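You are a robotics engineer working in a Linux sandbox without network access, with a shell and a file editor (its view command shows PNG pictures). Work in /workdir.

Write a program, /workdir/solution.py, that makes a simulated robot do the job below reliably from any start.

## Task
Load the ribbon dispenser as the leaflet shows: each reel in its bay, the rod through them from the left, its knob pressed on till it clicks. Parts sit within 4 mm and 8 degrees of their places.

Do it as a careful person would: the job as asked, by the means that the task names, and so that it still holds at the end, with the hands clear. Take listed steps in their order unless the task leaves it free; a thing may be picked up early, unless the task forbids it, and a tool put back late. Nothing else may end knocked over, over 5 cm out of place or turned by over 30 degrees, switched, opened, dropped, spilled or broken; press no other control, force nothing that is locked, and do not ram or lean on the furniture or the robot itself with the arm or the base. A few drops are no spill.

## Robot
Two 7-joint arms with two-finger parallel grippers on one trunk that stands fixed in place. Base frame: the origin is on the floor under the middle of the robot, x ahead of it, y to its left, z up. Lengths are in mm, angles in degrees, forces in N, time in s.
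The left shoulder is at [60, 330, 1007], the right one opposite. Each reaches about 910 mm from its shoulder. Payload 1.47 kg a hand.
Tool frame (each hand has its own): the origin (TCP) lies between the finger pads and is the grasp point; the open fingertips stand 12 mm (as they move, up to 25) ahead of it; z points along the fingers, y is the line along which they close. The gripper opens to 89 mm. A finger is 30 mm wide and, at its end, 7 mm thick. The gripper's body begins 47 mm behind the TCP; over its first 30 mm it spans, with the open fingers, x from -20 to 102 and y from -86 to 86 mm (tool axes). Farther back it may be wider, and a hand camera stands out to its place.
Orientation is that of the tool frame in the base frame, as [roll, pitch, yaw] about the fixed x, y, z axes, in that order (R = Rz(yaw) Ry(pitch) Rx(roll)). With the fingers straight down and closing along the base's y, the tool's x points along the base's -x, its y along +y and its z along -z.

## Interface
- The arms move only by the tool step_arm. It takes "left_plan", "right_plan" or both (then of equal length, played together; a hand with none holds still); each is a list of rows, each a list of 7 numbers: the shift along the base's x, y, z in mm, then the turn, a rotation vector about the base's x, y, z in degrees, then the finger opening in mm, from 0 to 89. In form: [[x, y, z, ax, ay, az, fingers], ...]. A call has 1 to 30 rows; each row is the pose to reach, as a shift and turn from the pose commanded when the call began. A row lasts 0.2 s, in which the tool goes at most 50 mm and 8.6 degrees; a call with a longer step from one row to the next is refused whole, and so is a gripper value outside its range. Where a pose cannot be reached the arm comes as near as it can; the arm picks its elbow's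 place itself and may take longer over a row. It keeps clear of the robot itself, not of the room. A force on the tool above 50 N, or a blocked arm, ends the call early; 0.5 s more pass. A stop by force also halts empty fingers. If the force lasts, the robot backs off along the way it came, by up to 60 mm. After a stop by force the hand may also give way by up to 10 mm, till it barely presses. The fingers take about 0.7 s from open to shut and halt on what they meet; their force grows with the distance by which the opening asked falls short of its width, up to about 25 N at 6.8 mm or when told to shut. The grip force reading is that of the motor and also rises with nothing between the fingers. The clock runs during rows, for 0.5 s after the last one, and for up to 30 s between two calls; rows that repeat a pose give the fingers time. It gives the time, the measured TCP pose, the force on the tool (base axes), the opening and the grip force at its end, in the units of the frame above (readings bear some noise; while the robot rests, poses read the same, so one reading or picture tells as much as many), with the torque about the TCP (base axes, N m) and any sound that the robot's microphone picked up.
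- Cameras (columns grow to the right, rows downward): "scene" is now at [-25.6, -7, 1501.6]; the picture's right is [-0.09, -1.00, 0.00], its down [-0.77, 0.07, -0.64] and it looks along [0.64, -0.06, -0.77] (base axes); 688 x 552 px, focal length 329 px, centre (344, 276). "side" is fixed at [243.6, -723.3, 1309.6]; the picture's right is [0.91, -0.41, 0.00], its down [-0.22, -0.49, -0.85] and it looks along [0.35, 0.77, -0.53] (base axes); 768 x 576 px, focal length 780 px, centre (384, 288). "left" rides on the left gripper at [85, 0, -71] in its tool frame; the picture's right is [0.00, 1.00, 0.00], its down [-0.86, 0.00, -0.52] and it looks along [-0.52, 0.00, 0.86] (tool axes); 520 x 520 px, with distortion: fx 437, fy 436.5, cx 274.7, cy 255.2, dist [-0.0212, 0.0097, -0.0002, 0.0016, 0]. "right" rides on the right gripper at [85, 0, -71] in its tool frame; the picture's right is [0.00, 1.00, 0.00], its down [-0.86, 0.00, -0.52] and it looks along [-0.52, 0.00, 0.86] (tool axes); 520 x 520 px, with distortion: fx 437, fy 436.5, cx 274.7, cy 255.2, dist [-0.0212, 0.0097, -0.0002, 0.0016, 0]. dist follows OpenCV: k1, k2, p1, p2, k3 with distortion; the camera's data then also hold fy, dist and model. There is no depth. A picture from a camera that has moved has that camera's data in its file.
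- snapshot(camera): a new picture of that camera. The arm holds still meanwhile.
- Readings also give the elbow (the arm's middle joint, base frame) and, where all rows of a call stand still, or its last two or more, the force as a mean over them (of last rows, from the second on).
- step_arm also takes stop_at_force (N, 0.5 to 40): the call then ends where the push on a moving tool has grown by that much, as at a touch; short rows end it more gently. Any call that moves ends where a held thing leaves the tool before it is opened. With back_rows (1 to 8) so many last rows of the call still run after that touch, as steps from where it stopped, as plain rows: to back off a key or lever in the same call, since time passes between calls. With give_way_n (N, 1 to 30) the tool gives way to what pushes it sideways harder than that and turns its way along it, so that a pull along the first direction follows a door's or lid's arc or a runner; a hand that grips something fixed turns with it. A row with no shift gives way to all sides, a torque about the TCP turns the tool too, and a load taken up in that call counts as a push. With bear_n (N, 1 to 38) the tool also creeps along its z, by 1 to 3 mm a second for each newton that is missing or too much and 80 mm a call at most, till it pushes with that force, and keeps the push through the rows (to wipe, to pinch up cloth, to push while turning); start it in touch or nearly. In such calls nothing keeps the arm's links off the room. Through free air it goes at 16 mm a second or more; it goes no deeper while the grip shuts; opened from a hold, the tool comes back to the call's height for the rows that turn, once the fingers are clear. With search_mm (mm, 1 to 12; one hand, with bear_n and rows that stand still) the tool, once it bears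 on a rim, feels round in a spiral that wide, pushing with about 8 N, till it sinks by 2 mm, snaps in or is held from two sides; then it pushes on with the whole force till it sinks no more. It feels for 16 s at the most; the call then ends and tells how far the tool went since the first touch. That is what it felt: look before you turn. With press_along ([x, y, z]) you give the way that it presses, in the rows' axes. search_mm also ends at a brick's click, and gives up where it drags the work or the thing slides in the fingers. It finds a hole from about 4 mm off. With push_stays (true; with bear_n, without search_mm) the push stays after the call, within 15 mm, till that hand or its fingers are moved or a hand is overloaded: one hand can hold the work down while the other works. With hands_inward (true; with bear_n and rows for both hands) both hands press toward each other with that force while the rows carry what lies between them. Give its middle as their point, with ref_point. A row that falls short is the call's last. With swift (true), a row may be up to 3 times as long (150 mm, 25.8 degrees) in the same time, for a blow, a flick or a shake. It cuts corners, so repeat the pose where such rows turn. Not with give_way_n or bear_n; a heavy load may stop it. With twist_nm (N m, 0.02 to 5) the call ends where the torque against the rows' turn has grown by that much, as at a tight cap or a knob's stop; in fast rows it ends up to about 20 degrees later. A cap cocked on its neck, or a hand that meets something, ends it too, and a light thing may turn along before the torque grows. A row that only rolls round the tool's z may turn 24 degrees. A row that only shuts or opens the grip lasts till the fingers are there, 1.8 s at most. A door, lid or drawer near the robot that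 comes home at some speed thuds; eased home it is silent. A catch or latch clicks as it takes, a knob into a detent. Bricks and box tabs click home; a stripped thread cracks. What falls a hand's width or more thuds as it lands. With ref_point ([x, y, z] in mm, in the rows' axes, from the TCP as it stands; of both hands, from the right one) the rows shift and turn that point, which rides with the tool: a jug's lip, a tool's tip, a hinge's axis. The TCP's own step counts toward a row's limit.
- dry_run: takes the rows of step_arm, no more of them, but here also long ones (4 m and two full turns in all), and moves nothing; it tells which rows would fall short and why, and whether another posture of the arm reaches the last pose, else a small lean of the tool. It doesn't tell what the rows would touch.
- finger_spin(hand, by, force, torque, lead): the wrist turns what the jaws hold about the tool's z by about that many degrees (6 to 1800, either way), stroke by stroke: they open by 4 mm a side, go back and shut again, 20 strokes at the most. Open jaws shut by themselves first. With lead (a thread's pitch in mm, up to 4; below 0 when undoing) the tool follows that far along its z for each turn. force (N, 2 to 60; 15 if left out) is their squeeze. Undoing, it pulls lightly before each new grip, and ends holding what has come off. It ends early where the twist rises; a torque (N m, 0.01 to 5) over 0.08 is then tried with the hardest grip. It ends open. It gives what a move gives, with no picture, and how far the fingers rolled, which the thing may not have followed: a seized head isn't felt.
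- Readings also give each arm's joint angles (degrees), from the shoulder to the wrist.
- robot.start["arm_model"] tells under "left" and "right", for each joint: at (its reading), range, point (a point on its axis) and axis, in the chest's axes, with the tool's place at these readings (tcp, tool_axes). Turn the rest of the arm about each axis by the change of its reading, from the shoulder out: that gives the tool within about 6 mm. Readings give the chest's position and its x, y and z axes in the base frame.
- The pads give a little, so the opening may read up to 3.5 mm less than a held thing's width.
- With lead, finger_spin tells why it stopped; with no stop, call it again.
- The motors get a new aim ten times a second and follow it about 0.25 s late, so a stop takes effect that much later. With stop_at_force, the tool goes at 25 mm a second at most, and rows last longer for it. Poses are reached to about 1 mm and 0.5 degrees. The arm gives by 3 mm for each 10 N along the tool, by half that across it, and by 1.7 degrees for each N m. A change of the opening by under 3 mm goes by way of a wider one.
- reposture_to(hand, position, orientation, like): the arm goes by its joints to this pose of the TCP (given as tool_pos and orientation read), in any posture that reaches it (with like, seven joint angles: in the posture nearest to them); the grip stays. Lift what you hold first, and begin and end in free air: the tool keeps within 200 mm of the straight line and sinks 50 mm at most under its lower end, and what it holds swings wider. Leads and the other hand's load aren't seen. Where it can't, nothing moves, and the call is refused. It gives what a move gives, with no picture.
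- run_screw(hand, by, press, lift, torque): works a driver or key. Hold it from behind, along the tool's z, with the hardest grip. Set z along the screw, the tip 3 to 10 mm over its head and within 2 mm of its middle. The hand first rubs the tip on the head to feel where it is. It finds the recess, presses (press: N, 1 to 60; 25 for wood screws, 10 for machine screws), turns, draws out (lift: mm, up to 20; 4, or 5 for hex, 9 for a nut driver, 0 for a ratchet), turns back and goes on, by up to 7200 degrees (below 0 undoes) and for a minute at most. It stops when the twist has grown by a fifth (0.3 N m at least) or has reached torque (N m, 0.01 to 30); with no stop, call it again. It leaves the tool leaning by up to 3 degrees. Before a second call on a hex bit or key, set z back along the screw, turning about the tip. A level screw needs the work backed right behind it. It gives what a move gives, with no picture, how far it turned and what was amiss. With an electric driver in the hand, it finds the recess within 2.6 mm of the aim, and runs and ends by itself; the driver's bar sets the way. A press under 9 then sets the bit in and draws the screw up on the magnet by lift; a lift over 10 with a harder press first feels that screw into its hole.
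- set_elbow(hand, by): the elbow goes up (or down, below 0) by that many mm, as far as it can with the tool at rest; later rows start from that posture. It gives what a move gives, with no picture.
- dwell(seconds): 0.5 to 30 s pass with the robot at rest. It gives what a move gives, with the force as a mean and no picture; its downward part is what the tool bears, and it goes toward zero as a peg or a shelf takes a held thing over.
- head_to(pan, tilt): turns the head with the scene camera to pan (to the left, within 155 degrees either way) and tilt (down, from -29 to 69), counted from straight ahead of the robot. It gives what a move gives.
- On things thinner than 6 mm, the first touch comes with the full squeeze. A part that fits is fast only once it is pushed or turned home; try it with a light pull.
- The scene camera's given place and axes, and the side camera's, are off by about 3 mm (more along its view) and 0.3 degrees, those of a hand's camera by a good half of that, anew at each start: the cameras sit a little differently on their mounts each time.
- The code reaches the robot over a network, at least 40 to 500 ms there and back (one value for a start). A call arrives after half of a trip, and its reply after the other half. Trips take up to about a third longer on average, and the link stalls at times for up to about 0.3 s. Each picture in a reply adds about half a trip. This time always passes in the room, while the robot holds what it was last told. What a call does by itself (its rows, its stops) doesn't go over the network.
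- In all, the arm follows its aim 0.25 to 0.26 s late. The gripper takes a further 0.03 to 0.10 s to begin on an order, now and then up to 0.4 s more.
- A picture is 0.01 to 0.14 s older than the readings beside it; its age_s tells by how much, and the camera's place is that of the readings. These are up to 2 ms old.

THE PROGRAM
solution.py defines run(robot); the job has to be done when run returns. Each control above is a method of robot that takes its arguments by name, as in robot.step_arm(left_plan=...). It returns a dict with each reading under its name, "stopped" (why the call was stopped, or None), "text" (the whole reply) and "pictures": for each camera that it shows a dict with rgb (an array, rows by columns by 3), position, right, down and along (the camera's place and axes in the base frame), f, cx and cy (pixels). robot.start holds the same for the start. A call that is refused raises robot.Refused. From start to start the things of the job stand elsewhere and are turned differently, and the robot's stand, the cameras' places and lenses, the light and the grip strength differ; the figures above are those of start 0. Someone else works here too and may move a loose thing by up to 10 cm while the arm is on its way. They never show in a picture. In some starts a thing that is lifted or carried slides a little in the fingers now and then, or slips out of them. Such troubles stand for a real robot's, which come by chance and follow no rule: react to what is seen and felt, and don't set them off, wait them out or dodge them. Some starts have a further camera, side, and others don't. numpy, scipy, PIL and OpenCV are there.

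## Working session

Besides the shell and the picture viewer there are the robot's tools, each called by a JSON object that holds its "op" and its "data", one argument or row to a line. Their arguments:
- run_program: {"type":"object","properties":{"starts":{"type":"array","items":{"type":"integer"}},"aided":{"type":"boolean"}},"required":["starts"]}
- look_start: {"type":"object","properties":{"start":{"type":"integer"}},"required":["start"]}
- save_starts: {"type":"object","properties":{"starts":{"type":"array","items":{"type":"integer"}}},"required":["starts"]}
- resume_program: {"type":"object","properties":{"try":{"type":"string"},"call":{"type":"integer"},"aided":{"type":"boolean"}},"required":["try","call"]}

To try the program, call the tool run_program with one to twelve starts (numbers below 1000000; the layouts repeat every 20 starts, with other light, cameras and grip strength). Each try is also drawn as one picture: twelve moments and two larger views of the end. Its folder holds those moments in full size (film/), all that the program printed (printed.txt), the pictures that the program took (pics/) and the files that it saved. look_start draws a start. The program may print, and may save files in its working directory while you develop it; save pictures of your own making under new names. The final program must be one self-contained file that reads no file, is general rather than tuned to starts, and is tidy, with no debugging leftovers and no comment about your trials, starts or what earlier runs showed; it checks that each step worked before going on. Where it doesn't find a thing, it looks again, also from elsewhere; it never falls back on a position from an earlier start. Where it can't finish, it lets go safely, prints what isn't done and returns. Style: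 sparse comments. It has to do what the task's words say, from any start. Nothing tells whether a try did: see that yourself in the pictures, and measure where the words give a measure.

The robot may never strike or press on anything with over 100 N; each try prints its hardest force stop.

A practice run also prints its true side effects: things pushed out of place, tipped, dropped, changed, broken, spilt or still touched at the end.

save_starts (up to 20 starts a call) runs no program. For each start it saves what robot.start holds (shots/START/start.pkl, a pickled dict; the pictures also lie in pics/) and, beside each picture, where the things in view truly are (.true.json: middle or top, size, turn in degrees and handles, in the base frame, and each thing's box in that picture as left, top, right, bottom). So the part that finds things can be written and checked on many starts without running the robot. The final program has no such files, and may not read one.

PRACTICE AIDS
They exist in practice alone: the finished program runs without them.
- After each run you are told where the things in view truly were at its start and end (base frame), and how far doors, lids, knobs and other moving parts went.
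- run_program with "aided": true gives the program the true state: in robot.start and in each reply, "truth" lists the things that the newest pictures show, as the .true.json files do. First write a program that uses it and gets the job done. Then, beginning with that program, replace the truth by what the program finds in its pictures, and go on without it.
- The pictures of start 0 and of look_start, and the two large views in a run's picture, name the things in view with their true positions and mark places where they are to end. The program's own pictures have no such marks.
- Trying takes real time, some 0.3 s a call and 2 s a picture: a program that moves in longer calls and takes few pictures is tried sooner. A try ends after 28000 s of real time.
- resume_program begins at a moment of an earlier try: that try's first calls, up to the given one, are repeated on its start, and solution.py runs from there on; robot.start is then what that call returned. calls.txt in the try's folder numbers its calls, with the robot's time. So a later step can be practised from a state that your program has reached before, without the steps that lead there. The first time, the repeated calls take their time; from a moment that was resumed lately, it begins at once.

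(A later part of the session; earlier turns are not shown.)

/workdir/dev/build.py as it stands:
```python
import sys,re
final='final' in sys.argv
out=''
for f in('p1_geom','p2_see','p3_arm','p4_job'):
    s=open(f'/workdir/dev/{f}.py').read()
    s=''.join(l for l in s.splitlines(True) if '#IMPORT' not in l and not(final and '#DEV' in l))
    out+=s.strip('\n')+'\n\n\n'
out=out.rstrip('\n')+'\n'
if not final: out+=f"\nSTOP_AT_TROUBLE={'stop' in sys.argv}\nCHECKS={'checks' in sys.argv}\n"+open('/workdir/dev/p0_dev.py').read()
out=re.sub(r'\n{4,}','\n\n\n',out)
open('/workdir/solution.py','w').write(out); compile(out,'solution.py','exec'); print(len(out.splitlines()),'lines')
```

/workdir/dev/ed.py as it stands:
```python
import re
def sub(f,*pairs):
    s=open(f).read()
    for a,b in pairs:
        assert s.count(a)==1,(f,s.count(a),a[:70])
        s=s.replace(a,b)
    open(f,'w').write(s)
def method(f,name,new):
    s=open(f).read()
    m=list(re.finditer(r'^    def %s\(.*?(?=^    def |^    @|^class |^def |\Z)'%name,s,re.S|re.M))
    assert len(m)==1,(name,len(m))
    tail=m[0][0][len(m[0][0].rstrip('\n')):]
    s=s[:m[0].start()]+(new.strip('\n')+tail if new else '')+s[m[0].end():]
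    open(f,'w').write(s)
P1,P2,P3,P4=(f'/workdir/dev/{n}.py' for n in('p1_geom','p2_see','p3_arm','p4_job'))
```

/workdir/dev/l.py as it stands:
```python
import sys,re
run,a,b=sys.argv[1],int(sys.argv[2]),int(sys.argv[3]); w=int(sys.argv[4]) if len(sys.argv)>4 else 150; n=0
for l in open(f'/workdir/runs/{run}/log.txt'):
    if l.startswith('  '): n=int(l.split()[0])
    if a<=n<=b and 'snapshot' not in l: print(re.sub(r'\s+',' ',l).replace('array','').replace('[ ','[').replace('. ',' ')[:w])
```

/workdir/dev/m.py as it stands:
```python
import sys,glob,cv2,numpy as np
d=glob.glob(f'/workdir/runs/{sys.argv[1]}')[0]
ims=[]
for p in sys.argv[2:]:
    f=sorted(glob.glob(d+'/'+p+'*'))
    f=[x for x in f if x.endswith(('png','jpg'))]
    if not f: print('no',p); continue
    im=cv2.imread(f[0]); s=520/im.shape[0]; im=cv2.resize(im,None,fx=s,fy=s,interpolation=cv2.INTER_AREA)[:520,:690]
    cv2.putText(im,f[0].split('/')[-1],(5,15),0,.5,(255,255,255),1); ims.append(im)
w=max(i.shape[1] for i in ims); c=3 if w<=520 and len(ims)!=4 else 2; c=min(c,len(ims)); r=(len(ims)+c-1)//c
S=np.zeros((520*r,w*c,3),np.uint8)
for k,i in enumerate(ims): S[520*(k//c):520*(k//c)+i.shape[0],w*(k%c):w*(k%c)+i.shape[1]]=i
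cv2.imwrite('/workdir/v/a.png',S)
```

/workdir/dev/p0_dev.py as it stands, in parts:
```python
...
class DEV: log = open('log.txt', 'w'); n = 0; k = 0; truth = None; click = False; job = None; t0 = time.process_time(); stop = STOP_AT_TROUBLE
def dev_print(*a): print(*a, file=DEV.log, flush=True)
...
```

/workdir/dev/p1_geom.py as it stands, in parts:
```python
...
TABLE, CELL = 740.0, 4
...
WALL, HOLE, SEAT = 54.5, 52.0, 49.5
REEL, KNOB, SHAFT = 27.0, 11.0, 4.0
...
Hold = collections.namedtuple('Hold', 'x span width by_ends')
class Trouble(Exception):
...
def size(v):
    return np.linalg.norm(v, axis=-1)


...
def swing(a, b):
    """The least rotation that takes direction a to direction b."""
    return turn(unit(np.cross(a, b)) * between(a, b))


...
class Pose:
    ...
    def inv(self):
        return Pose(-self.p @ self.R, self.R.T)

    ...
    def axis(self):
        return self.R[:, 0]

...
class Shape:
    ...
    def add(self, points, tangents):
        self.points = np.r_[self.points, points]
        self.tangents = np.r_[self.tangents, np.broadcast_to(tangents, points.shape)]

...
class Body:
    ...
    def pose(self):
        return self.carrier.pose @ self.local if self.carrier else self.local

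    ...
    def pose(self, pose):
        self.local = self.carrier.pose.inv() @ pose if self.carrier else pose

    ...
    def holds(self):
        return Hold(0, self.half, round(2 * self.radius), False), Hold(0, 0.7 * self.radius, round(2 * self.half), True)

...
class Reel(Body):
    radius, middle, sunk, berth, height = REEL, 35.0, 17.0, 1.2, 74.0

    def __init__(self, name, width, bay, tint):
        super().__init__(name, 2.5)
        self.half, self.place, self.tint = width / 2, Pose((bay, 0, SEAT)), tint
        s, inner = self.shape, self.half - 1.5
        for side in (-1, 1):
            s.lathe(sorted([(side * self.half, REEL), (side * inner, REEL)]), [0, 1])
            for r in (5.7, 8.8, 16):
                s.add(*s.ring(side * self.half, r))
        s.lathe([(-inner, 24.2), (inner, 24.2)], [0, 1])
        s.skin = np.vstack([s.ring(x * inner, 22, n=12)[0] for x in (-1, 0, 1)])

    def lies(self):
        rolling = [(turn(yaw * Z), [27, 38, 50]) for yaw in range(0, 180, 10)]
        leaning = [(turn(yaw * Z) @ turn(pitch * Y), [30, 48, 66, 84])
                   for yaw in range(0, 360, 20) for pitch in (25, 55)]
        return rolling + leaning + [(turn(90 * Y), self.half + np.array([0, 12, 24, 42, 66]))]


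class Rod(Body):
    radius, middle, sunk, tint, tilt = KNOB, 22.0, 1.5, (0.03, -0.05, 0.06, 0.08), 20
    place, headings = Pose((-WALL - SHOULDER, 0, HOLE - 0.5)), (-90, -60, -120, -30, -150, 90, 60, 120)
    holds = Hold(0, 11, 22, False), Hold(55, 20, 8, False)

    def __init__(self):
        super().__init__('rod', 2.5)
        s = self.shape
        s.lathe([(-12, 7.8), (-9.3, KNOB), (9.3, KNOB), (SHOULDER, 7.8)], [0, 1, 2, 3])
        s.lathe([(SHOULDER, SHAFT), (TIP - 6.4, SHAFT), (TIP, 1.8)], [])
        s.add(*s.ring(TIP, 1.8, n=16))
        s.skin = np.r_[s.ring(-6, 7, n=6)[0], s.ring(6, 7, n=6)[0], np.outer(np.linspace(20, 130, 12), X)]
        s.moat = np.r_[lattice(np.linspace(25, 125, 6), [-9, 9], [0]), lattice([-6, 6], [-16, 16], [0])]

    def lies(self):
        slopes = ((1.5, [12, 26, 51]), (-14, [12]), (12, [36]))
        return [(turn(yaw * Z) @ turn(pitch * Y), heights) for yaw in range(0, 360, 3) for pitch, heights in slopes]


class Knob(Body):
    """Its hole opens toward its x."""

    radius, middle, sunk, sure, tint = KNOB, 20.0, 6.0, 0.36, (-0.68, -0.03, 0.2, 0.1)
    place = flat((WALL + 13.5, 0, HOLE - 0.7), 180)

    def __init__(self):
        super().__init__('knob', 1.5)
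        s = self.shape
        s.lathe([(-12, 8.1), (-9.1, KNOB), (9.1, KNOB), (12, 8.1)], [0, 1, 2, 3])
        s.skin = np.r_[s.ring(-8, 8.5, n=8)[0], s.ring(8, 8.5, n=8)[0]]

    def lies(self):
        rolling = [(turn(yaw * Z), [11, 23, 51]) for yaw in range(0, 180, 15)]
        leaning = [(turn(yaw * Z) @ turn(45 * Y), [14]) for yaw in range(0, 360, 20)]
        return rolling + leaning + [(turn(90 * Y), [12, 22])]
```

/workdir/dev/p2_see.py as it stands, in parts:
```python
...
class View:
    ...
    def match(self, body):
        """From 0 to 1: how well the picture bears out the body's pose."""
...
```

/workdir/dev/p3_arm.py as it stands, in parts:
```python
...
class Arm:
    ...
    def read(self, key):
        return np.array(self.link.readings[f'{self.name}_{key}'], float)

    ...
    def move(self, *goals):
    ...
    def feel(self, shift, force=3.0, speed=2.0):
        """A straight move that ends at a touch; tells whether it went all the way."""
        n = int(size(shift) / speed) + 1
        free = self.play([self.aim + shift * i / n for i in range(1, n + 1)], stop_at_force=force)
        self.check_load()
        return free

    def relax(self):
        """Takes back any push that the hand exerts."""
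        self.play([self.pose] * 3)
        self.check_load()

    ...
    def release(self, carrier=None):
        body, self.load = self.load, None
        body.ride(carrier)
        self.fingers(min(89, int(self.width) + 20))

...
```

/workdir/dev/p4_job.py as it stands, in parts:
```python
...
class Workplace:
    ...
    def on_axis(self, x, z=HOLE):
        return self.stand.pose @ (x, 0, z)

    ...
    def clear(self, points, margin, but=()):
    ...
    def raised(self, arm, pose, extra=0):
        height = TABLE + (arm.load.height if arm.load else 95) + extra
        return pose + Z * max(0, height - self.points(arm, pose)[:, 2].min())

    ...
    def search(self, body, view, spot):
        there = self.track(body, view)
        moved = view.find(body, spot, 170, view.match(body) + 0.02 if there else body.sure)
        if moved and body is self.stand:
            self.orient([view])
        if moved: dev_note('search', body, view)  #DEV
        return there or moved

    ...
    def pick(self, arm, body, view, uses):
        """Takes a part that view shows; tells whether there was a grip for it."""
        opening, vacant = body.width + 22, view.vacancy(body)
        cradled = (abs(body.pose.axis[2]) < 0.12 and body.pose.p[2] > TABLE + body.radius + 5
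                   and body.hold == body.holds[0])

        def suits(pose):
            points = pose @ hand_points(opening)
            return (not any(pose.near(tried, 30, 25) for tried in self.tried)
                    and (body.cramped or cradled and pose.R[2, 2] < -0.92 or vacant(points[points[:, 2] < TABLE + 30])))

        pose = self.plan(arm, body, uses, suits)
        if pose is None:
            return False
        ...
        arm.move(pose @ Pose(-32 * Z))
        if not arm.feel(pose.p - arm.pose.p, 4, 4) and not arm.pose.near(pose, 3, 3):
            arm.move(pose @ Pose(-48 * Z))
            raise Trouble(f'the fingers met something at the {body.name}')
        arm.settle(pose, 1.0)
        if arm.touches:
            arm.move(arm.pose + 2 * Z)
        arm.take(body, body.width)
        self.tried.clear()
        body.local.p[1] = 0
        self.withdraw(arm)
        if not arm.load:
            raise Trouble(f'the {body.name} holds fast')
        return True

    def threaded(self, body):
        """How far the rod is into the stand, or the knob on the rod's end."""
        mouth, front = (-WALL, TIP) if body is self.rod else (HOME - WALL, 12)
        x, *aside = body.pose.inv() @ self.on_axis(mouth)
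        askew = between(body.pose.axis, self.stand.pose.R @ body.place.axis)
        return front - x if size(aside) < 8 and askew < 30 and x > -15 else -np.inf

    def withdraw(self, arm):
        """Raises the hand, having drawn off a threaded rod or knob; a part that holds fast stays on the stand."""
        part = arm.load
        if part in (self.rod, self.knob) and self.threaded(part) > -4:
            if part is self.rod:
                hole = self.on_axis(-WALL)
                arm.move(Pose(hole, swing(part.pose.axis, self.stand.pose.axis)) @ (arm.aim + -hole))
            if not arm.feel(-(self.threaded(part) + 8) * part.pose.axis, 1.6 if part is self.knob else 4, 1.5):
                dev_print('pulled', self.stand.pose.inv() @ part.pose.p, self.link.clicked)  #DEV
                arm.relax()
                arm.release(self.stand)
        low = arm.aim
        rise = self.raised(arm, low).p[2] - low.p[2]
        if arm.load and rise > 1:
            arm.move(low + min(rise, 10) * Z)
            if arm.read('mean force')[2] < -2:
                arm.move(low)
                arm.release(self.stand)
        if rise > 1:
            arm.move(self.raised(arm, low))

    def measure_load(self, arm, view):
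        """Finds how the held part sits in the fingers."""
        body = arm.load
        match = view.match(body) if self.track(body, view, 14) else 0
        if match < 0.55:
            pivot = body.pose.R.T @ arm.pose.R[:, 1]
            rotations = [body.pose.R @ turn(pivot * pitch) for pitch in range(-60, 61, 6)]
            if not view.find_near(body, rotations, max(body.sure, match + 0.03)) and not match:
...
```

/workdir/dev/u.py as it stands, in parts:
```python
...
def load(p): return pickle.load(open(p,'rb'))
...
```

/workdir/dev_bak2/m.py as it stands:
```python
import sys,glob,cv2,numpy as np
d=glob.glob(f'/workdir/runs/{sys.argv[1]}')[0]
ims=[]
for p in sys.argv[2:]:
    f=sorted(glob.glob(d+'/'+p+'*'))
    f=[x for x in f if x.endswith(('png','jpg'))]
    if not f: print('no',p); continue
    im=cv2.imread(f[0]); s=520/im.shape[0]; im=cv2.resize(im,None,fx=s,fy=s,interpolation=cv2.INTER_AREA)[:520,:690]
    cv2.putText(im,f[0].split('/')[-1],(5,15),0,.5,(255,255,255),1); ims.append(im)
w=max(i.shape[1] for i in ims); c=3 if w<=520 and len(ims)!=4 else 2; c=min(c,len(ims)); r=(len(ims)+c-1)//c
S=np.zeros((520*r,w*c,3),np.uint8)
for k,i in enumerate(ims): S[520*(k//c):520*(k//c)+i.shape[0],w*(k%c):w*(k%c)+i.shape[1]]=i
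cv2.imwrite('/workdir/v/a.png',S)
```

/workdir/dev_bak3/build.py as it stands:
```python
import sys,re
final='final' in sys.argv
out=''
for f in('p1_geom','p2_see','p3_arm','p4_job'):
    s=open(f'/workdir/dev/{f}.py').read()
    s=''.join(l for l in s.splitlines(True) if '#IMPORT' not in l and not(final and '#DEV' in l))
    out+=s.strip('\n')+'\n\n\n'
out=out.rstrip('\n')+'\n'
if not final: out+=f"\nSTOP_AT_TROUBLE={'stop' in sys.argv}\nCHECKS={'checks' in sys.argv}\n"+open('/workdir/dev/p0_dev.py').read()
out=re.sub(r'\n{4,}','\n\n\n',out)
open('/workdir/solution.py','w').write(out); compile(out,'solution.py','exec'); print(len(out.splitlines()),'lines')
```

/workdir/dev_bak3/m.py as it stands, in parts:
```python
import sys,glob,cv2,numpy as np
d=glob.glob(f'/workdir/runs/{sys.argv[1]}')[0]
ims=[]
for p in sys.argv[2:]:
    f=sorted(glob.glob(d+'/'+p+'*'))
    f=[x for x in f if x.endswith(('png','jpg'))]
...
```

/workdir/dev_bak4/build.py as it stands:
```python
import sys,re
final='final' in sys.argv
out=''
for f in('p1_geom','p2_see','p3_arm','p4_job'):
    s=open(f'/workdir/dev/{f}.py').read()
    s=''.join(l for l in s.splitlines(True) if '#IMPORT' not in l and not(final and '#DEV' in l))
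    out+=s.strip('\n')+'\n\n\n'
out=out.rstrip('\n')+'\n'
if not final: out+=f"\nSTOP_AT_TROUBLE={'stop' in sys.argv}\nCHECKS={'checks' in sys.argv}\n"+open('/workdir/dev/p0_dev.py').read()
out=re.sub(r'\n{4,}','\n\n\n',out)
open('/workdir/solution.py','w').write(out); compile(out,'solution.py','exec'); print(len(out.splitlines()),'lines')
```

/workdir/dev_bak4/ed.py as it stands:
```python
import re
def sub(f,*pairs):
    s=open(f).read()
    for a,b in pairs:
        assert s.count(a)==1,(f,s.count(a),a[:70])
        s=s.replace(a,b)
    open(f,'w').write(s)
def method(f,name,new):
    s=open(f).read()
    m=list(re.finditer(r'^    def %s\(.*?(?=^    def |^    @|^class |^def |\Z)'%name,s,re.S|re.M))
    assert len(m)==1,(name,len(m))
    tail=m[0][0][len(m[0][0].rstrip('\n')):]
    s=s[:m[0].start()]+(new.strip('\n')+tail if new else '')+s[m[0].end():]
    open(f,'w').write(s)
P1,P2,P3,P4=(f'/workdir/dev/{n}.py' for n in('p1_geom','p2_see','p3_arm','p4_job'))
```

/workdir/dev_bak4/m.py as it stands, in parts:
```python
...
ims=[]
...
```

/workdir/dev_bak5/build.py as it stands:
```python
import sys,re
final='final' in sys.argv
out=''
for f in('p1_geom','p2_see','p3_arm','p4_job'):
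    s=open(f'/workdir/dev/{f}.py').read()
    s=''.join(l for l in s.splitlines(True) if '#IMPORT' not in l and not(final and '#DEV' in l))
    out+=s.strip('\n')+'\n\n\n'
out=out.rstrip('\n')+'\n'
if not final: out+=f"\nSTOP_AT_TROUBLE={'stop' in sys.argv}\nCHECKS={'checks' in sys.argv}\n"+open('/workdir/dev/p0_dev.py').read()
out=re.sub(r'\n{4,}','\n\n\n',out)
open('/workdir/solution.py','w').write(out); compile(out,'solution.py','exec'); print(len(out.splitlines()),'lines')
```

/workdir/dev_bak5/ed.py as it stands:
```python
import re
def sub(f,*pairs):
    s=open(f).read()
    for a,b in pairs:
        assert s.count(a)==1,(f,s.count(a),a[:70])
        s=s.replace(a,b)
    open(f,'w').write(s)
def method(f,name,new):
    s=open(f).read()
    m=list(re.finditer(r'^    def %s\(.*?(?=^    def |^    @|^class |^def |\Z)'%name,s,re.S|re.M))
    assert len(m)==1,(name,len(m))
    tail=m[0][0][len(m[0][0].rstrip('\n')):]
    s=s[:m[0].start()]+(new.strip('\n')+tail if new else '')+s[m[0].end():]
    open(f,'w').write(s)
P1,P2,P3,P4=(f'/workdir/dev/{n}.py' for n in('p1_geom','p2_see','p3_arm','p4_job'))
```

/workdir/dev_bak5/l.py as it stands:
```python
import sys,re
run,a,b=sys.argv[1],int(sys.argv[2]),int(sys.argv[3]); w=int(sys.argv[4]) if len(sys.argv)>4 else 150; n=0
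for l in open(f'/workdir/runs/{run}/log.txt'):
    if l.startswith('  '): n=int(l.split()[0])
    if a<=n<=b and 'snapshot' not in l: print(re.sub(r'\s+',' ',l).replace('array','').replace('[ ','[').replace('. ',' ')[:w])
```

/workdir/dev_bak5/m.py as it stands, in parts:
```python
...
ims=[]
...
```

```bash
cd /workdir && python dev/m.py 021_start4 o240_079 o244_082 o264_086 o268_089
```

```text
(no output)
```

View /workdir/v/a.png

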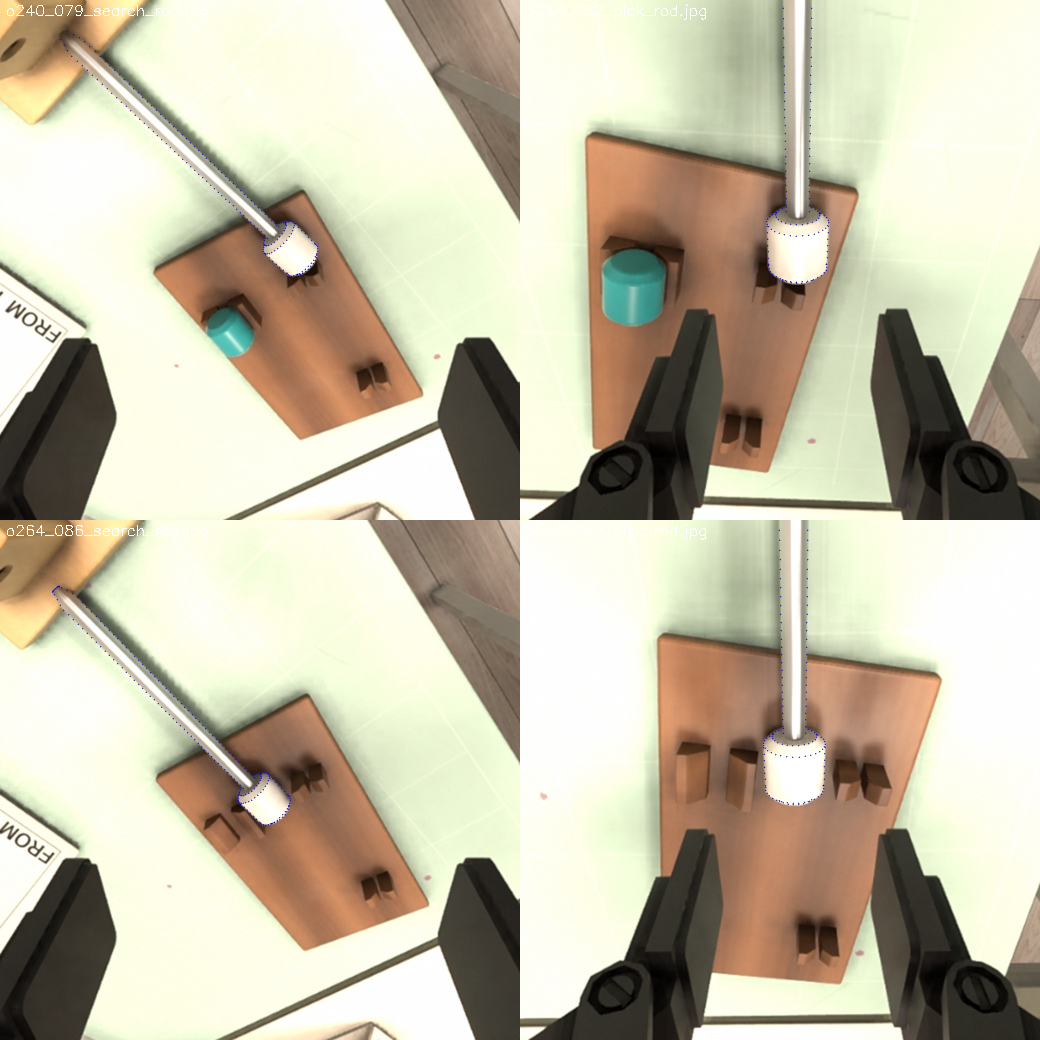

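```bash
cd /workdir && cat > dev/t21.py <<'EOF'
import glob,re,numpy as np,collections
W=collections.defaultdict(list); H=collections.defaultdict(list)
for d in sorted(glob.glob('/workdir/runs/0[12]*')):
    try: L=open(d+'/log.txt').read().splitlines()
    except: continue
    part=None; first=set(); last=None
    for l in L:
        m=re.match(r'(search|track) (rod|knob|red|pink|purple)( reel)? \[([^\]]*)\].*pitch (\S+) match \[([^\]]*)',l)
        if m and m[2] not in first: last=(m[2],float(m[4].split()[2])-740,float(m[5])); H[m[2]].append(last[1]) if m[1]=='search' else 0
        m=re.match(r'pick (\w+)',l)
        if m: part=m[1]; first.add(part)
        m=re.search(r'n3 \[\s*-?0\.?\s+-?0\.?\s+10\.?\s.*F \[([^\]]*)\]',l)
        if m and part: W[part].append((float(m[1].split(',')[2]),d[-12:])); part=None
for k,v in W.items():
    a=np.array([x for x,_ in v]); print(k,len(a),a.mean().round(2),a.std().round(2),sorted(v)[:4])
for k,v in H.items(): print(k,len(v),np.percentile(v,[0,2,10,50,90,100]).round(1))
EOF
python dev/t21.py; python - <<'EOF'
import json
for t in json.load(open('/workdir/shots/0/pics/000_scene.true.json'))['things']: print(t['name'],t.get('size'),t.get('centre'))
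EOF
grep -l "slipped" runs/*/printed.txt | wc -l; ls runs | wc -l
```

```text
purple 70 -0.11 0.21 [(-0.64, '/017_start21'), (-0.45, '/015_start19'), (-0.41, '19_start1054'), (-0.4, '/012_start13')]
red 89 -0.62 1.65 [(-5.43, '19_start1046'), (-5.33, '19_start1046'), (-5.3, '19_start1046'), (-5.28, '19_start1046')]
pink 66 -0.18 0.19 [(-0.67, '18_start1048'), (-0.53, '/013_start13'), (-0.5, 's/016_start5'), (-0.47, '/020_start17')]
rod 84 -0.35 0.31 [(-1.53, 's/021_start4'), (-0.89, 's/013_start6'), (-0.79, '/020_start10'), (-0.77, '18_start1044')]
knob 142 0.01 0.31 [(-2.04, '/016_start19'), (-1.08, '/016_start19'), (-1.03, '/016_start19'), (-0.46, '/021_start17')]
red 82 [35.3 36.5 37.2 37.6 37.9 41.6]
pink 85 [26.8 33.2 36.2 37.7 38.7 39.9]
purple 81 [27.2 36.6 36.9 37.4 38.1 38.4]
rod 75 [25.3 25.4 25.6 26.1 26.6 27.2]
knob 69 [10.2 19.8 22.5 23.6 24.1 34.6]
ribbon dispenser stand [136.0, 84.0, 68.0] [578.0, -90.0, 774.0]
satin ribbon reel [54.0, 54.0, 18.0] [588.0, -284.0, 777.0]
satin ribbon reel [54.0, 54.0, 34.0] [531.0, -323.0, 777.0]
satin ribbon reel [54.0, 54.0, 26.0] [635.0, -252.0, 777.0]
dispenser rod [22.0, 22.0, 150.0] [549.0, 133.0, 766.0]
rod knob [22.0, 22.0, 24.0] [592.0, 78.0, 764.0]
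rod rest [180.0, 100.0, 26.0] [575.0, 123.0, 753.0]
spool cradle [180.0, 72.0, 24.0] [578.0, -291.0, 752.0]
letter peg [16.0, 16.0, 42.0] [475.0, 380.0, 767.0]
letter peg [16.0, 16.0, 42.0] [420.0, 380.0, 767.0]
letter peg [16.0, 16.0, 42.0] [530.0, 380.0, 767.0]
letter rack [56.0, 160.0, 20.0] [475.0, 380.0, 750.0]
42
94
```

```bash
cd /workdir && cat > dev/t22.py <<'EOF'
import glob,re
for d in sorted(glob.glob('/workdir/runs/*')):
    try: L=open(d+'/log.txt').read().splitlines()
    except: continue
    lastc=[]; chaos=-9
    for i,l in enumerate(L):
        if l.startswith('CHAOS'): chaos=i
        if l.startswith('  ') and ' n' in l: lastc.append(l)
        if l.startswith('TROUBLE') and 'slipped' in l and i-chaos>4:
            c=lastc[-2]; m=re.search(r'(\d+) (\S+) (\w+) n(\d+) \[([^\]]*)\] (\S*) -> \[([^\]]*)\]',c)
            print(d[14:],l[12:24],m[1],m[3],'n',m[4],re.sub(r'\s+',' ',m[5])[:34],m[6],'at',m[7],'LOST' if any('not found' in x for x in L[i:]) else '')
EOF
python dev/t22.py; ls runs | cut -c1-3 | uniq -c | tr '\n' ' '
```

```text
010_start4 stand slippe 43 right n 15 -19.2 76. 8.2 -0. -0. -59. 0.   at 619.2, -3.0, 794.1 
010_start4 red reel sli 85 right n 22 -12.9 291.4 -9.3 -0.1 0.3 96.1 0.   at 620.2, -65.7, 875.5 
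011_start4 red reel sli 59 right n 21 -10.4 291.8 -9.6 -0.2 0.4 94. 0.   at 618.9, -53.6, 877.2 LOST
012_start13 stand slippe 28 right n 16 -18.7 61.1 8.6 -0.1 -0. 65.2 0.   at 606.5, -29.7, 797.9 LOST
012_start14 pink reel sl 178 right n 19  46. 322.3 -9.6 -0.1 0.1 82.9 0.   at 601.5, -34.8, 875.3 
012_start8 pink reel sl 283 right n 7  0. 0. 84.3 -0. -0. 0. 0.   at 624.7, -234.5, 877.3 
012_start8 rod slipped  473 left n 6  0. 0. 77.7 0. 0. 0. 0.   at 618.7, 280.3, 862.6 
012_start8 knob slipped 561 left n 16  -75.9 -295.6 -1. 0.2 -0.2 -57.1 0  at 570.2, -139.0, 864.3 
012_start8 knob slipped 596 right n 20 -115.7 -67.8 -2.5 1.6 0.1 -91.1 0.  at 632.5, -105.5, 871.5 
013_start13 stand slippe 43 right n 16 -40. -21.3 8.2 0. -0. 65.3 0.   at 603.9, -28.1, 796.8 
013_start14 purple reel  134 right n 21 -82.6 273.3 11.4 0.1 0.2 -97.6 0.   at 621.8, -120.6, 863.8 
013_start15 rod slipped  188 left n 3  0. 0. 10. 0. -0. -0. 0.  at 555.1, 260.0, 798.1 
013_start4 red reel sli 64 right n 19 -12.3 296.5 11.2 0.3 0.3 -86. 0.   at 616.0, -40.5, 865.4 LOST
013_start4 red reel sli 114 right n 26  32.7 97.6 22.3 67.6 -32.6 29.2 0.  at 600.4, -41.5, 875.6 LOST
013_start4 rod slipped  461 left n 8  -21. -118.9 10. -0.3 0. 10.4 0.   at 613.2, 210.6, 828.1 LOST
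013_start7 red reel sli 65 right n 21  -5.4 300.1 12.1 0.2 0.1 -90.9 0.   at 543.3, -170.0, 859.2 
013_start8 rod slipped  183 left n 6  -4. -77.8 10.9 0.9 -0.2 12.5 0.   at 613.0, 202.8, 829.5 
014_start19 knob slipped 343 left n 16 -145. -202.6 41.8 -0.1 10.1 14.2 0  at 716.2, 66.0, 865.8 
016_start16 red reel sli 63 right n 24  -47.6 312.9 11.6 0.1 0.2 -111.5 0  at 648.4, -62.5, 863.7 
016_start19 rod slipped  208 left n 4 -0.6 0.4 24.6 0. 0.1 -0. 0.   at 746.4, 274.9, 819.4 
017_start21 knob slipped 233 right n 18  1.3 -288. 39.6 -0.3 -0.1 2.1 0.   at 530.7, 139.0, 861.2 
017_start33 purple reel  133 right n 21 -99.9 201.5 11.3 0.1 0. -97.5 0.   at 620.6, -100.9, 866.3 
018_start1044 stand slippe 28 right n 15 -15.7 80.4 7.8 0.1 0.1 -59. 0.   at 624.5, 1.5, 799.8 LOST
018_start1044 rod slipped  181 left n 8  -43.3 -117. 10.8 -0.2 0.1 11.9 0.  at 591.1, 213.6, 832.4 LOST
018_start1044 rod slipped  205 left n 4 -0.2 0. 37.8 -0. -0.1 -0. 0.   at 595.2, 234.9, 825.5 LOST
018_start1048 red reel sli 71 right n 18 -84.2 262.3 11.9 0.1 -0. -84. 0.   at 621.7, -18.5, 865.6 
018_start1053 stand slippe 28 right n 16 -18.9 60.2 8.5 0. 0. 64.8 0.   at 602.2, -28.1, 791.5 
018_start1054 stand slippe 29 right n 4  0.1 1.8 0. -0. 0. 4.6 0.   at 604.1, -27.0, 799.4 
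018_start1054 red reel sli 70 right n 22  10.4 343.6 11.4 0.2 0.4 -103.9 0.  at 634.4, -41.6, 866.8 
019_start1044 red reel sli 64 right n 19  -7.5 303.1 11.4 0.1 -0. -86.8 0.   at 622.5, -10.8, 867.3 
019_start1044 knob slipped 344 right n 18  70.7 -236.4 39.8 -2.2 1.3 69.7 0.  at 622.1, -100.3, 859.5 
019_start1044 knob slipped 383 right n 9  88.9 -120.6 -2.9 3.1 0.1 4.3 0.   at 710.1, -220.0, 823.5 
019_start1046 rod slipped  253 left n 15  -0.2 -36.6 -0. 0. 0. 0. 0.  9 at 607.2, 132.2, 818.1 
019_start1054 purple reel  132 right n 21 -88.6 266.6 11.4 0.2 0.1 -97.5 0.   at 611.6, -94.8, 864.9 
021_start17 rod slipped  189 left n 4 -0. 0.1 25.1 -0. 0. -0.1 0.   at 546.3, 259.5, 820.5 
021_start4 rod slipped  250 left n 4  0.4 0.1 32.5 0.1 0. 0. 0.   at 609.0, 196.8, 823.5 LOST
021_start7 red reel sli 66 right n 20  -5.8 303.4 11. 0.3 0.2 -90.9 0.   at 540.2, -80.9, 865.0 LOST
      1 002       1 003       1 004       1 005       1 006       1 007       1 008       1 009       4 010       4 011      12 012      12 013       3 014       1 015       6 016      10 017      12 018       6 019       8 020       8 021 
```

```bash
cd /workdir && cat > dev/t23.py <<'EOF'
import glob,re,numpy as np,sys
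kinds=sys.argv[1].split(',')
for d in sorted(glob.glob('/workdir/runs/0[12]*')):
    try: L=open(d+'/log.txt').read().splitlines()
    except: continue
    lastc=[]; chaos=-9; stand=None
    for i,l in enumerate(L):
        m=re.search(r'track stand \[([^\]]*)\]',l)
        if m: stand=np.array(m[1].split(),float)
        if l.startswith('CHAOS'): chaos=i
        if l.startswith('  ') and ' n' in l: lastc.append(l)
        m=re.match(r'TROUBLE the (\w+).*slipped',l)
        if m and m[1] in kinds:
            k=m[1]; c=lastc[-2]; at=np.array(eval(re.search(r'-> (\[[^\]]*\])',c)[1]))
            end=None
            for x in L[i:]:
                m=re.match(r'(search|pick|verify \S+) '+k+r'( reel)? \[([^\]]*)\] yaw (\S+) pitch (\S+) match \[([^\]]*)',x)
                if m and float(m[6].split()[0])>0.42: end=(np.array(m[3].split(),float)-stand).round().astype(int),round(float(m[4])),round(float(m[5])); break
                if 'not found' in x: end='LOST'; break
            print(d[14:],k,'C' if i-chaos<5 else 'N',(at-stand).round().astype(int),end)
EOF
python dev/t23.py red,pink,purple; python dev/t23.py rod,knob
```

```text
010_start4 red N [  2 -57 136] (array([ -55, -173,   10]), 86, -89)
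011_start4 red N [  0 -46 137] (array([ -52, -166,   10]), 71, -89)
012_start14 pink N [ -1  -6 135] (array([ -30, -127,   18]), 29, -89)
012_start8 pink N [  14 -214  137] (array([   1, -204,   35]), 84, -65)
013_start14 purple N [ 20 -93 124] (array([ -19, -113,   14]), 108, -89)
013_start4 red N [ -1 -33 126] (array([-46, -85,  18]), 76, -72)
013_start4 red N [-17 -36 136] (array([-92, -83,  10]), 59, -89)
013_start7 red N [   3 -114  120] (array([ -16, -161,   28]), 169, 0)
016_start16 red N [ 14 -63 122] (array([-54, -94,   8]), 96, -90)
017_start33 purple N [ 19 -70 126] (array([  0, -87,  22]), 91, -70)
018_start1048 red N [ 13   0 129] (array([ 19, -99,  14]), 146, -89)
018_start1054 red N [  3  -8 125] (array([-97, -52,   9]), 77, -89)
019_start1044 red N [  2 -12 128] (array([ -77, -114,   11]), 50, -89)
019_start1054 purple N [ 10 -66 125] (array([  41, -107,   28]), 122, 0)
020_start10 purple C [  0 -35  73] (array([  0, -29,  49]), 90, 0)
020_start12 pink C [ 0  2 66] (array([ 0,  4, 49]), -90, 0)
020_start2 pink C [  0   2 101] (array([-1,  4, 49]), -74, 0)
020_start3 red C [  2  38 128] (array([ 7, 25, 56]), 88, -16)
020_start3 pink C [ -3 -14 126] LOST
020_start6 red C [ 1 39 71] (array([ 0, 35, 49]), -90, 1)
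020_start6 pink C [  0   0 107] (array([ 0,  5, 49]), 90, 0)
021_start7 red N [ -1 -28 126] LOST
012_start8 rod N [  7 300 123] (array([  4, 294,  26]), -103, 0)
012_start8 knob N [ -42 -118  124] (array([ 70, -52,   9]), 141, -1)
012_start8 knob N [ 21 -85 132] (array([ 56, -16,  10]), 82, -1)
013_start15 rod N [-23 319  58] (array([-22, 313,  26]), -114, 1)
013_start4 rod N [ -3 218  88] (array([149,  72,  -7]), -94, 4)
013_start8 rod N [  3 219  90] (array([  2, 237,  20]), -95, -4)
014_start19 knob N [ 29  67 126] (array([129,  60,   9]), 129, 1)
016_start16 knob C [ 16 156  81] (array([ 43, 216,  18]), 73, 1)
016_start16 knob C [ 33 210  89] (array([ 38, 216,  18]), 72, 0)
016_start16 knob C [-15 142  85] (array([-43,  96,   8]), 170, 2)
016_start19 rod N [ 60 274  79] (array([ 59, 270,  27]), -103, 0)
016_start19 knob C [  1  70 126] (array([16, 83,  6]), 97, -1)
016_start19 knob C [  6  92 101] (array([32, 71,  9]), 100, -44)
016_start19 knob C [-41 101 100] (array([-2, 86, 11]), 148, -88)
016_start3 knob C [ -1 -99 121] (array([  2, -83,  10]), 122, -88)
016_start5 knob C [   1 -107  121] (array([ 41, -88,   8]), 92, 1)
016_start5 knob C [  26 -160   82] (array([  33, -146,   11]), 34, 2)
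016_start9 knob C [-27 -16 116] (array([-37,  56,  25]), 41, 4)
017_start21 knob N [  2 129 121] (array([ -1, 181,  24]), 78, 9)
018_start1044 rod N [ -7 218  92] (array([ -2, 233,  18]), -88, -8)
018_start1044 rod N [ -3 240  86] (array([  93, -240,   30]), 170, 14)
019_start1044 knob N [   0 -105  120] (array([  90, -216,   10]), 95, 1)
019_start1044 knob N [  89 -226   84] (array([  31, -143,    7]), 104, 2)
019_start1046 rod N [  1 148  78] None
020_start10 rod C [ -2 165  71] (array([ -1, 162,  32]), -90, 10)
020_start11 rod C [ -2 184  67] (array([ 10, 178,  19]), -95, 14)
020_start12 rod C [  1 115  68] (array([  0, 111,  53]), -91, -1)
020_start12 rod C [  1 100  70] (array([ 0, 97, 53]), -91, -1)
020_start17 rod C [ -1 157  70] (array([  0, 156,  33]), -90, 10)
020_start18 rod C [ -1 198  71] (array([  5, 196,  18]), -91, -1)
020_start18 rod C [  0 102  72] (array([  0, 100,  52]), -90, -1)
020_start18 knob C [ -31 -129   77] (array([ 67, -91,  11]), 21, -1)
020_start2 rod C [-48 173  71] (array([-47, 174,  20]), -74, 13)
020_start2 rod C [-54 202  36] (array([-49, 187,  19]), -74, -1)
020_start2 knob C [-101    3   36] (array([-101,    2,   11]), 19, 1)
020_start6 rod C [  3 174  69] (array([  3, 169,  30]), -91, 10)
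021_start10 rod C [  1 182  70] (array([  1, 176,  12]), -90, 17)
021_start11 rod C [  1 168  72] (array([  1, 166,  31]), -90, 10)
021_start13 rod C [  1 195  69] (array([ 20, 193,  17]), -96, -1)
021_start17 rod N [-63 380  80] (array([-67, 388,  21]), -83, 10)
021_start17 rod C [  0 198  70] (array([  0, 193,  11]), -90, 3)
021_start2 rod C [-52 174  71] (array([-50, 171,  20]), -74, 14)
021_start4 rod C [  0 199  68] (array([-11, 193,  20]), -87, -1)
021_start4 rod N [ -9 200  84] (array([  6, 201,  20]), -91, -1)
021_start6 rod C [  1 184  68] (array([ 10, 177,  19]), -94, 15)
```

```bash
cd /workdir && grep -h "^pulled.*True" runs/01[5-9]*/log.txt runs/02*/log.txt | sed 's/.*\[//; s/\].*//' | python -c "
import sys,numpy as np
a=np.array([l.split() for l in sys.stdin],float); print(len(a),a.min(0),a.max(0))"; python - <<'EOF'
import glob,json,numpy as np
F=[]
for f in glob.glob('/workdir/runs/021_*/read0[0-2]*.json'):
    r=json.load(open(f))['read']; F.append(r['left_mean force']+r['right_mean force'])
F=np.array(F); print(len(F),F.mean(0).round(2),F.std(0).round(2))
EOF
python dev/l.py 016_start19 0 900 140 | grep -A2 "n3 \[0 0 10 " | grep -B1 -A2 -E "F \[[^]]*, -(1|2)\." | head -20
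```

```text
39 [64.99 -1.39 51.39] [69.13  1.61 53.22]
50 [-0.02  0.   -0.02  0.01  0.01 -0.02] [0.16 0.15 0.17 0.17 0.16 0.17]
--
 355 792.9 left n3 [0 0 10 -0 -0 0 0.] -> [702.6, 95.7, 782.3] F [-0.13, 1.11, -2.04] gap 21.4 J [44 84 -85] 
 356 794.2 left n3 [-0.1 -0.2 -10.6 0 -0 0 0 ] -> [701.9, 94.2, 772.3] F [0.34, -0.08, -0.18] gap 21.4 J [44 84 -85] 
 357 795.7 left n3 [0 0 0 0 0 0 41.] -> [702.0, 94.2, 772.3] F [-0.05, -0.14, -0.12] gap 40.4 J [44 84 -85] 
--
 401 907.3 left n3 [0 0 10 -0 -0 -0 0.] -> [702.9, 92.3, 780.9] F [-0.11, 1.24, -1.08] gap 21.2 J [46 81 -67] 
 402 908.8 left n4 [-0.3 -0.3 41.7 -0 -0.1 0.1 0 ] -> [703.5, 91.9, 826.5] F [-0.1, 0.63, 0.23] gap 21.2 J [48 82 -66] 
track knob [704.14 81.72 805.89] yaw -83.93 pitch 0.10 match [0.56] ('local', ([-0.94, 0.21, 22.59]), ([49.62, 0.38, 28.64])) ([704.0, 81.0,
--
--
 525 1222.1 left n3 [0 0 10 0 0 0 0.] -> [679.0, 74.6, 783.9] F [0.75, 1.77, -1.03] gap 21.9 J [45 85 -86] 
 526 1223.6 left n4 [-0.5 -0.3 40.5 -0 0.2 -0.1 0 ] -> [676.7, 74.8, 822.7] F [-0.33, 0.24, -0.22] gap 21.9 J [47 86 -85] 
track knob [678.29 69.49 800.63] yaw -25.96 pitch -82.77 match [0.63] ('local', ([-5.29, 0.17, 21.86]), ([-23.81, 1.03, 52.11])) ([678.0, 68
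```

```bash
cd /workdir/dev && python - <<'EOF'
from ed import *
sub(P1,("radius, middle, sunk, berth, height = REEL, 35.0, 17.0, 1.2, 74.0","radius, middle, perch, sunk, berth, height = REEL, 35.0, 32.0, 17.0, 1.2, 74.0"),
("radius, middle, sunk, tint, tilt = KNOB, 22.0, 1.5, (0.03, -0.05, 0.06, 0.08), 20","radius, middle, perch, sunk, tint, tilt = KNOB, 22.0, 23.0, 1.5, (0.03, -0.05, 0.06, 0.08), 20"),
("radius, middle, sunk, sure, tint = KNOB, 20.0, 6.0, 0.36,","radius, middle, perch, sunk, sure, tint = KNOB, 20.0, 16.0, 6.0, 0.36,"),
("Hold(55, 20, 8, False)","Hold(62, 20, 8, False)"))
sub(P4,("""        cradled = (abs(body.pose.axis[2]) < 0.12 and body.pose.p[2] > TABLE + body.radius + 5
                   and body.hold == body.holds[0])
""","""        cradled = abs(body.pose.axis[2]) < 0.12 and body.pose.p[2] > TABLE + body.perch and body.hold == body.holds[0]
"""),
("""        self.tried.clear()
        body.local.p[1] = 0
        self.withdraw(arm)
        if not arm.load:
            raise Trouble(f'the {body.name} holds fast')
""","""        body.local.p[1] = 0
        self.withdraw(arm)
        if not arm.load:
            raise Trouble(f'the {body.name} holds fast')
        self.tried.clear()
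"""))
method(P4,'withdraw','''
    def withdraw(self, arm):
        """Raises the hand, having drawn off a threaded rod or knob; a part that holds fast is let go."""
        part = arm.load
        if part in (self.rod, self.knob) and self.threaded(part) > -4:
            if part is self.rod:
                hole = self.on_axis(-WALL)
                arm.move(Pose(hole, swing(part.pose.axis, self.stand.pose.axis)) @ (arm.aim + -hole))
            if not arm.feel(-(self.threaded(part) + 8) * part.pose.axis, 1.6 if part is self.knob else 4, 1.5):
                dev_print('pulled', self.stand.pose.inv() @ part.pose.p, self.link.clicked)  #DEV
                arm.relax()
                self.leave_fast(arm)
        low = arm.aim
        rise = self.raised(arm, low).p[2] - low.p[2]
        if arm.load and rise > 1:
            arm.move(low + min(rise, 10) * Z)
            self.link('dwell', seconds=1.5)
            dev_print('weight', arm.read('mean force'))  #DEV
            if arm.read('mean force')[2] < -1:
                arm.move(low)
                self.leave_fast(arm)
        if rise > 1:
            arm.move(self.raised(arm, low))

    def leave_fast(self, arm):
        part = arm.load
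        arm.release(self.stand if size(self.stand.pose @ part.place.p - part.pose.p) < 12 else None)
''')
EOF
cd /workdir; grep -n "withdraw(" dev/p4_job.py; grep -h -B12 "views of the stand disagree" runs/021_start{10,17,4}/log.txt | grep -v "^  " | cut -c1-220
```

```text
318:        self.withdraw(arm)
331:    def withdraw(self, arm):
410:        self.withdraw(arm)
658:            self.withdraw(arm)
664:        self.withdraw(arm)
711:            self.withdraw(hand)
720:        self.withdraw(arm)
track stand [631.55 -40.37 739.19] yaw -89.81 pitch -0.00 match [0.56]  ([633.0, -40.0, 774.0], -90.0, 0)
track stand [633.81 -40.68 739.49] yaw -89.85 pitch -0.00 match [0.49]  ([633.0, -40.0, 774.0], -90.0, 0)
track stand [634.38 -39.87 739.32] yaw -90.55 pitch -0.00 match [0.09]  ([690.0, -33.0, 774.0], -91.0, 0)
likeliest [0.56 0.47]
search stand [690.83 -30.67 739.03] yaw -90.86 pitch 0.00 match [0.56]  ([690.0, -33.0, 774.0], -91.0, 0)
likeliest [0.57 0.54]
calibrate [-19.4    1.13  -0.21  -0.11  -0.45   0.01] [0.56 0.49 0.56] stand [654.4  -37.76 740.  ] yaw -90.76 pitch 0.00 match [0.21 0.17 0.2 ]  ([690.0, -33.0, 774.0], -91.0, 0)
TROUBLE the views of the stand disagree
--
track stand [572.75 -72.44 737.17] yaw -89.91 pitch -0.00 match [0.53]  ([570.0, -73.0, 774.0], -90.0, 0)
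track stand [569.76 -69.06 726.47] yaw -89.43 pitch -0.00 match [0.12]  ([609.0, -121.0, 774.0], -90.0, 0)
likeliest [0.49 0.41]
search stand [ 608.35 -118.74  737.5 ] yaw -89.65 pitch 0.00 match [0.49]  ([609.0, -121.0, 774.0], -90.0, 0)
track stand [ 607.67 -122.89  737.72] yaw -89.62 pitch 0.00 match [0.6]  ([609.0, -121.0, 774.0], -90.0, 0)
likeliest [0.63 0.57]
calibrate [-16.71  -1.24  -4.11  -0.04  -0.36  -0.09] [0.53 0.49 0.6 ] stand [ 599.29 -105.13  740.  ] yaw -89.40 pitch 0.00 match [0.18 0.22 0.23]  ([609.0, -121.0, 774.0], -90.0, 0)
TROUBLE the views of the stand disagree
--
track stand [630.87 -76.78 739.94] yaw -33.06 pitch 0.00 match [0.11]  ([579.0, -124.0, 774.0], -36.0, 0)
likeliest [0.55 0.47]
search stand [ 580.48 -121.06  743.9 ] yaw -36.22 pitch -0.00 match [0.55]  ([579.0, -124.0, 774.0], -36.0, 0)
track stand [ 580.78 -125.88  748.04] yaw -35.10 pitch -0.00 match [0.3]  ([579.0, -124.0, 774.0], -36.0, 0)
likeliest [0.59 0.51]
search stand [ 580.22 -127.52  743.89] yaw -36.47 pitch 0.00 match [0.59]  ([579.0, -124.0, 774.0], -36.0, 0)
likeliest [0.55 0.57]
calibrate [-19.79  -1.52   4.5    0.19  -0.24   0.32] [0.59 0.55 0.59] stand [ 594.34 -108.58  740.  ] yaw 143.18 pitch -0.00 match [0.13 0.27 0.17]  ([579.0, -124.0, 774.0], -36.0, 0)
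TROUBLE the views of the stand disagree
```

```bash
cd /workdir && python dev/chaos2.py "dict(rod=(2,0.04,0.4), knob=(1,0.08,0.3), red=(0,0,0), pink=(0,0,0), purple=(0,0,0))"
```

```text
1625 lines
```

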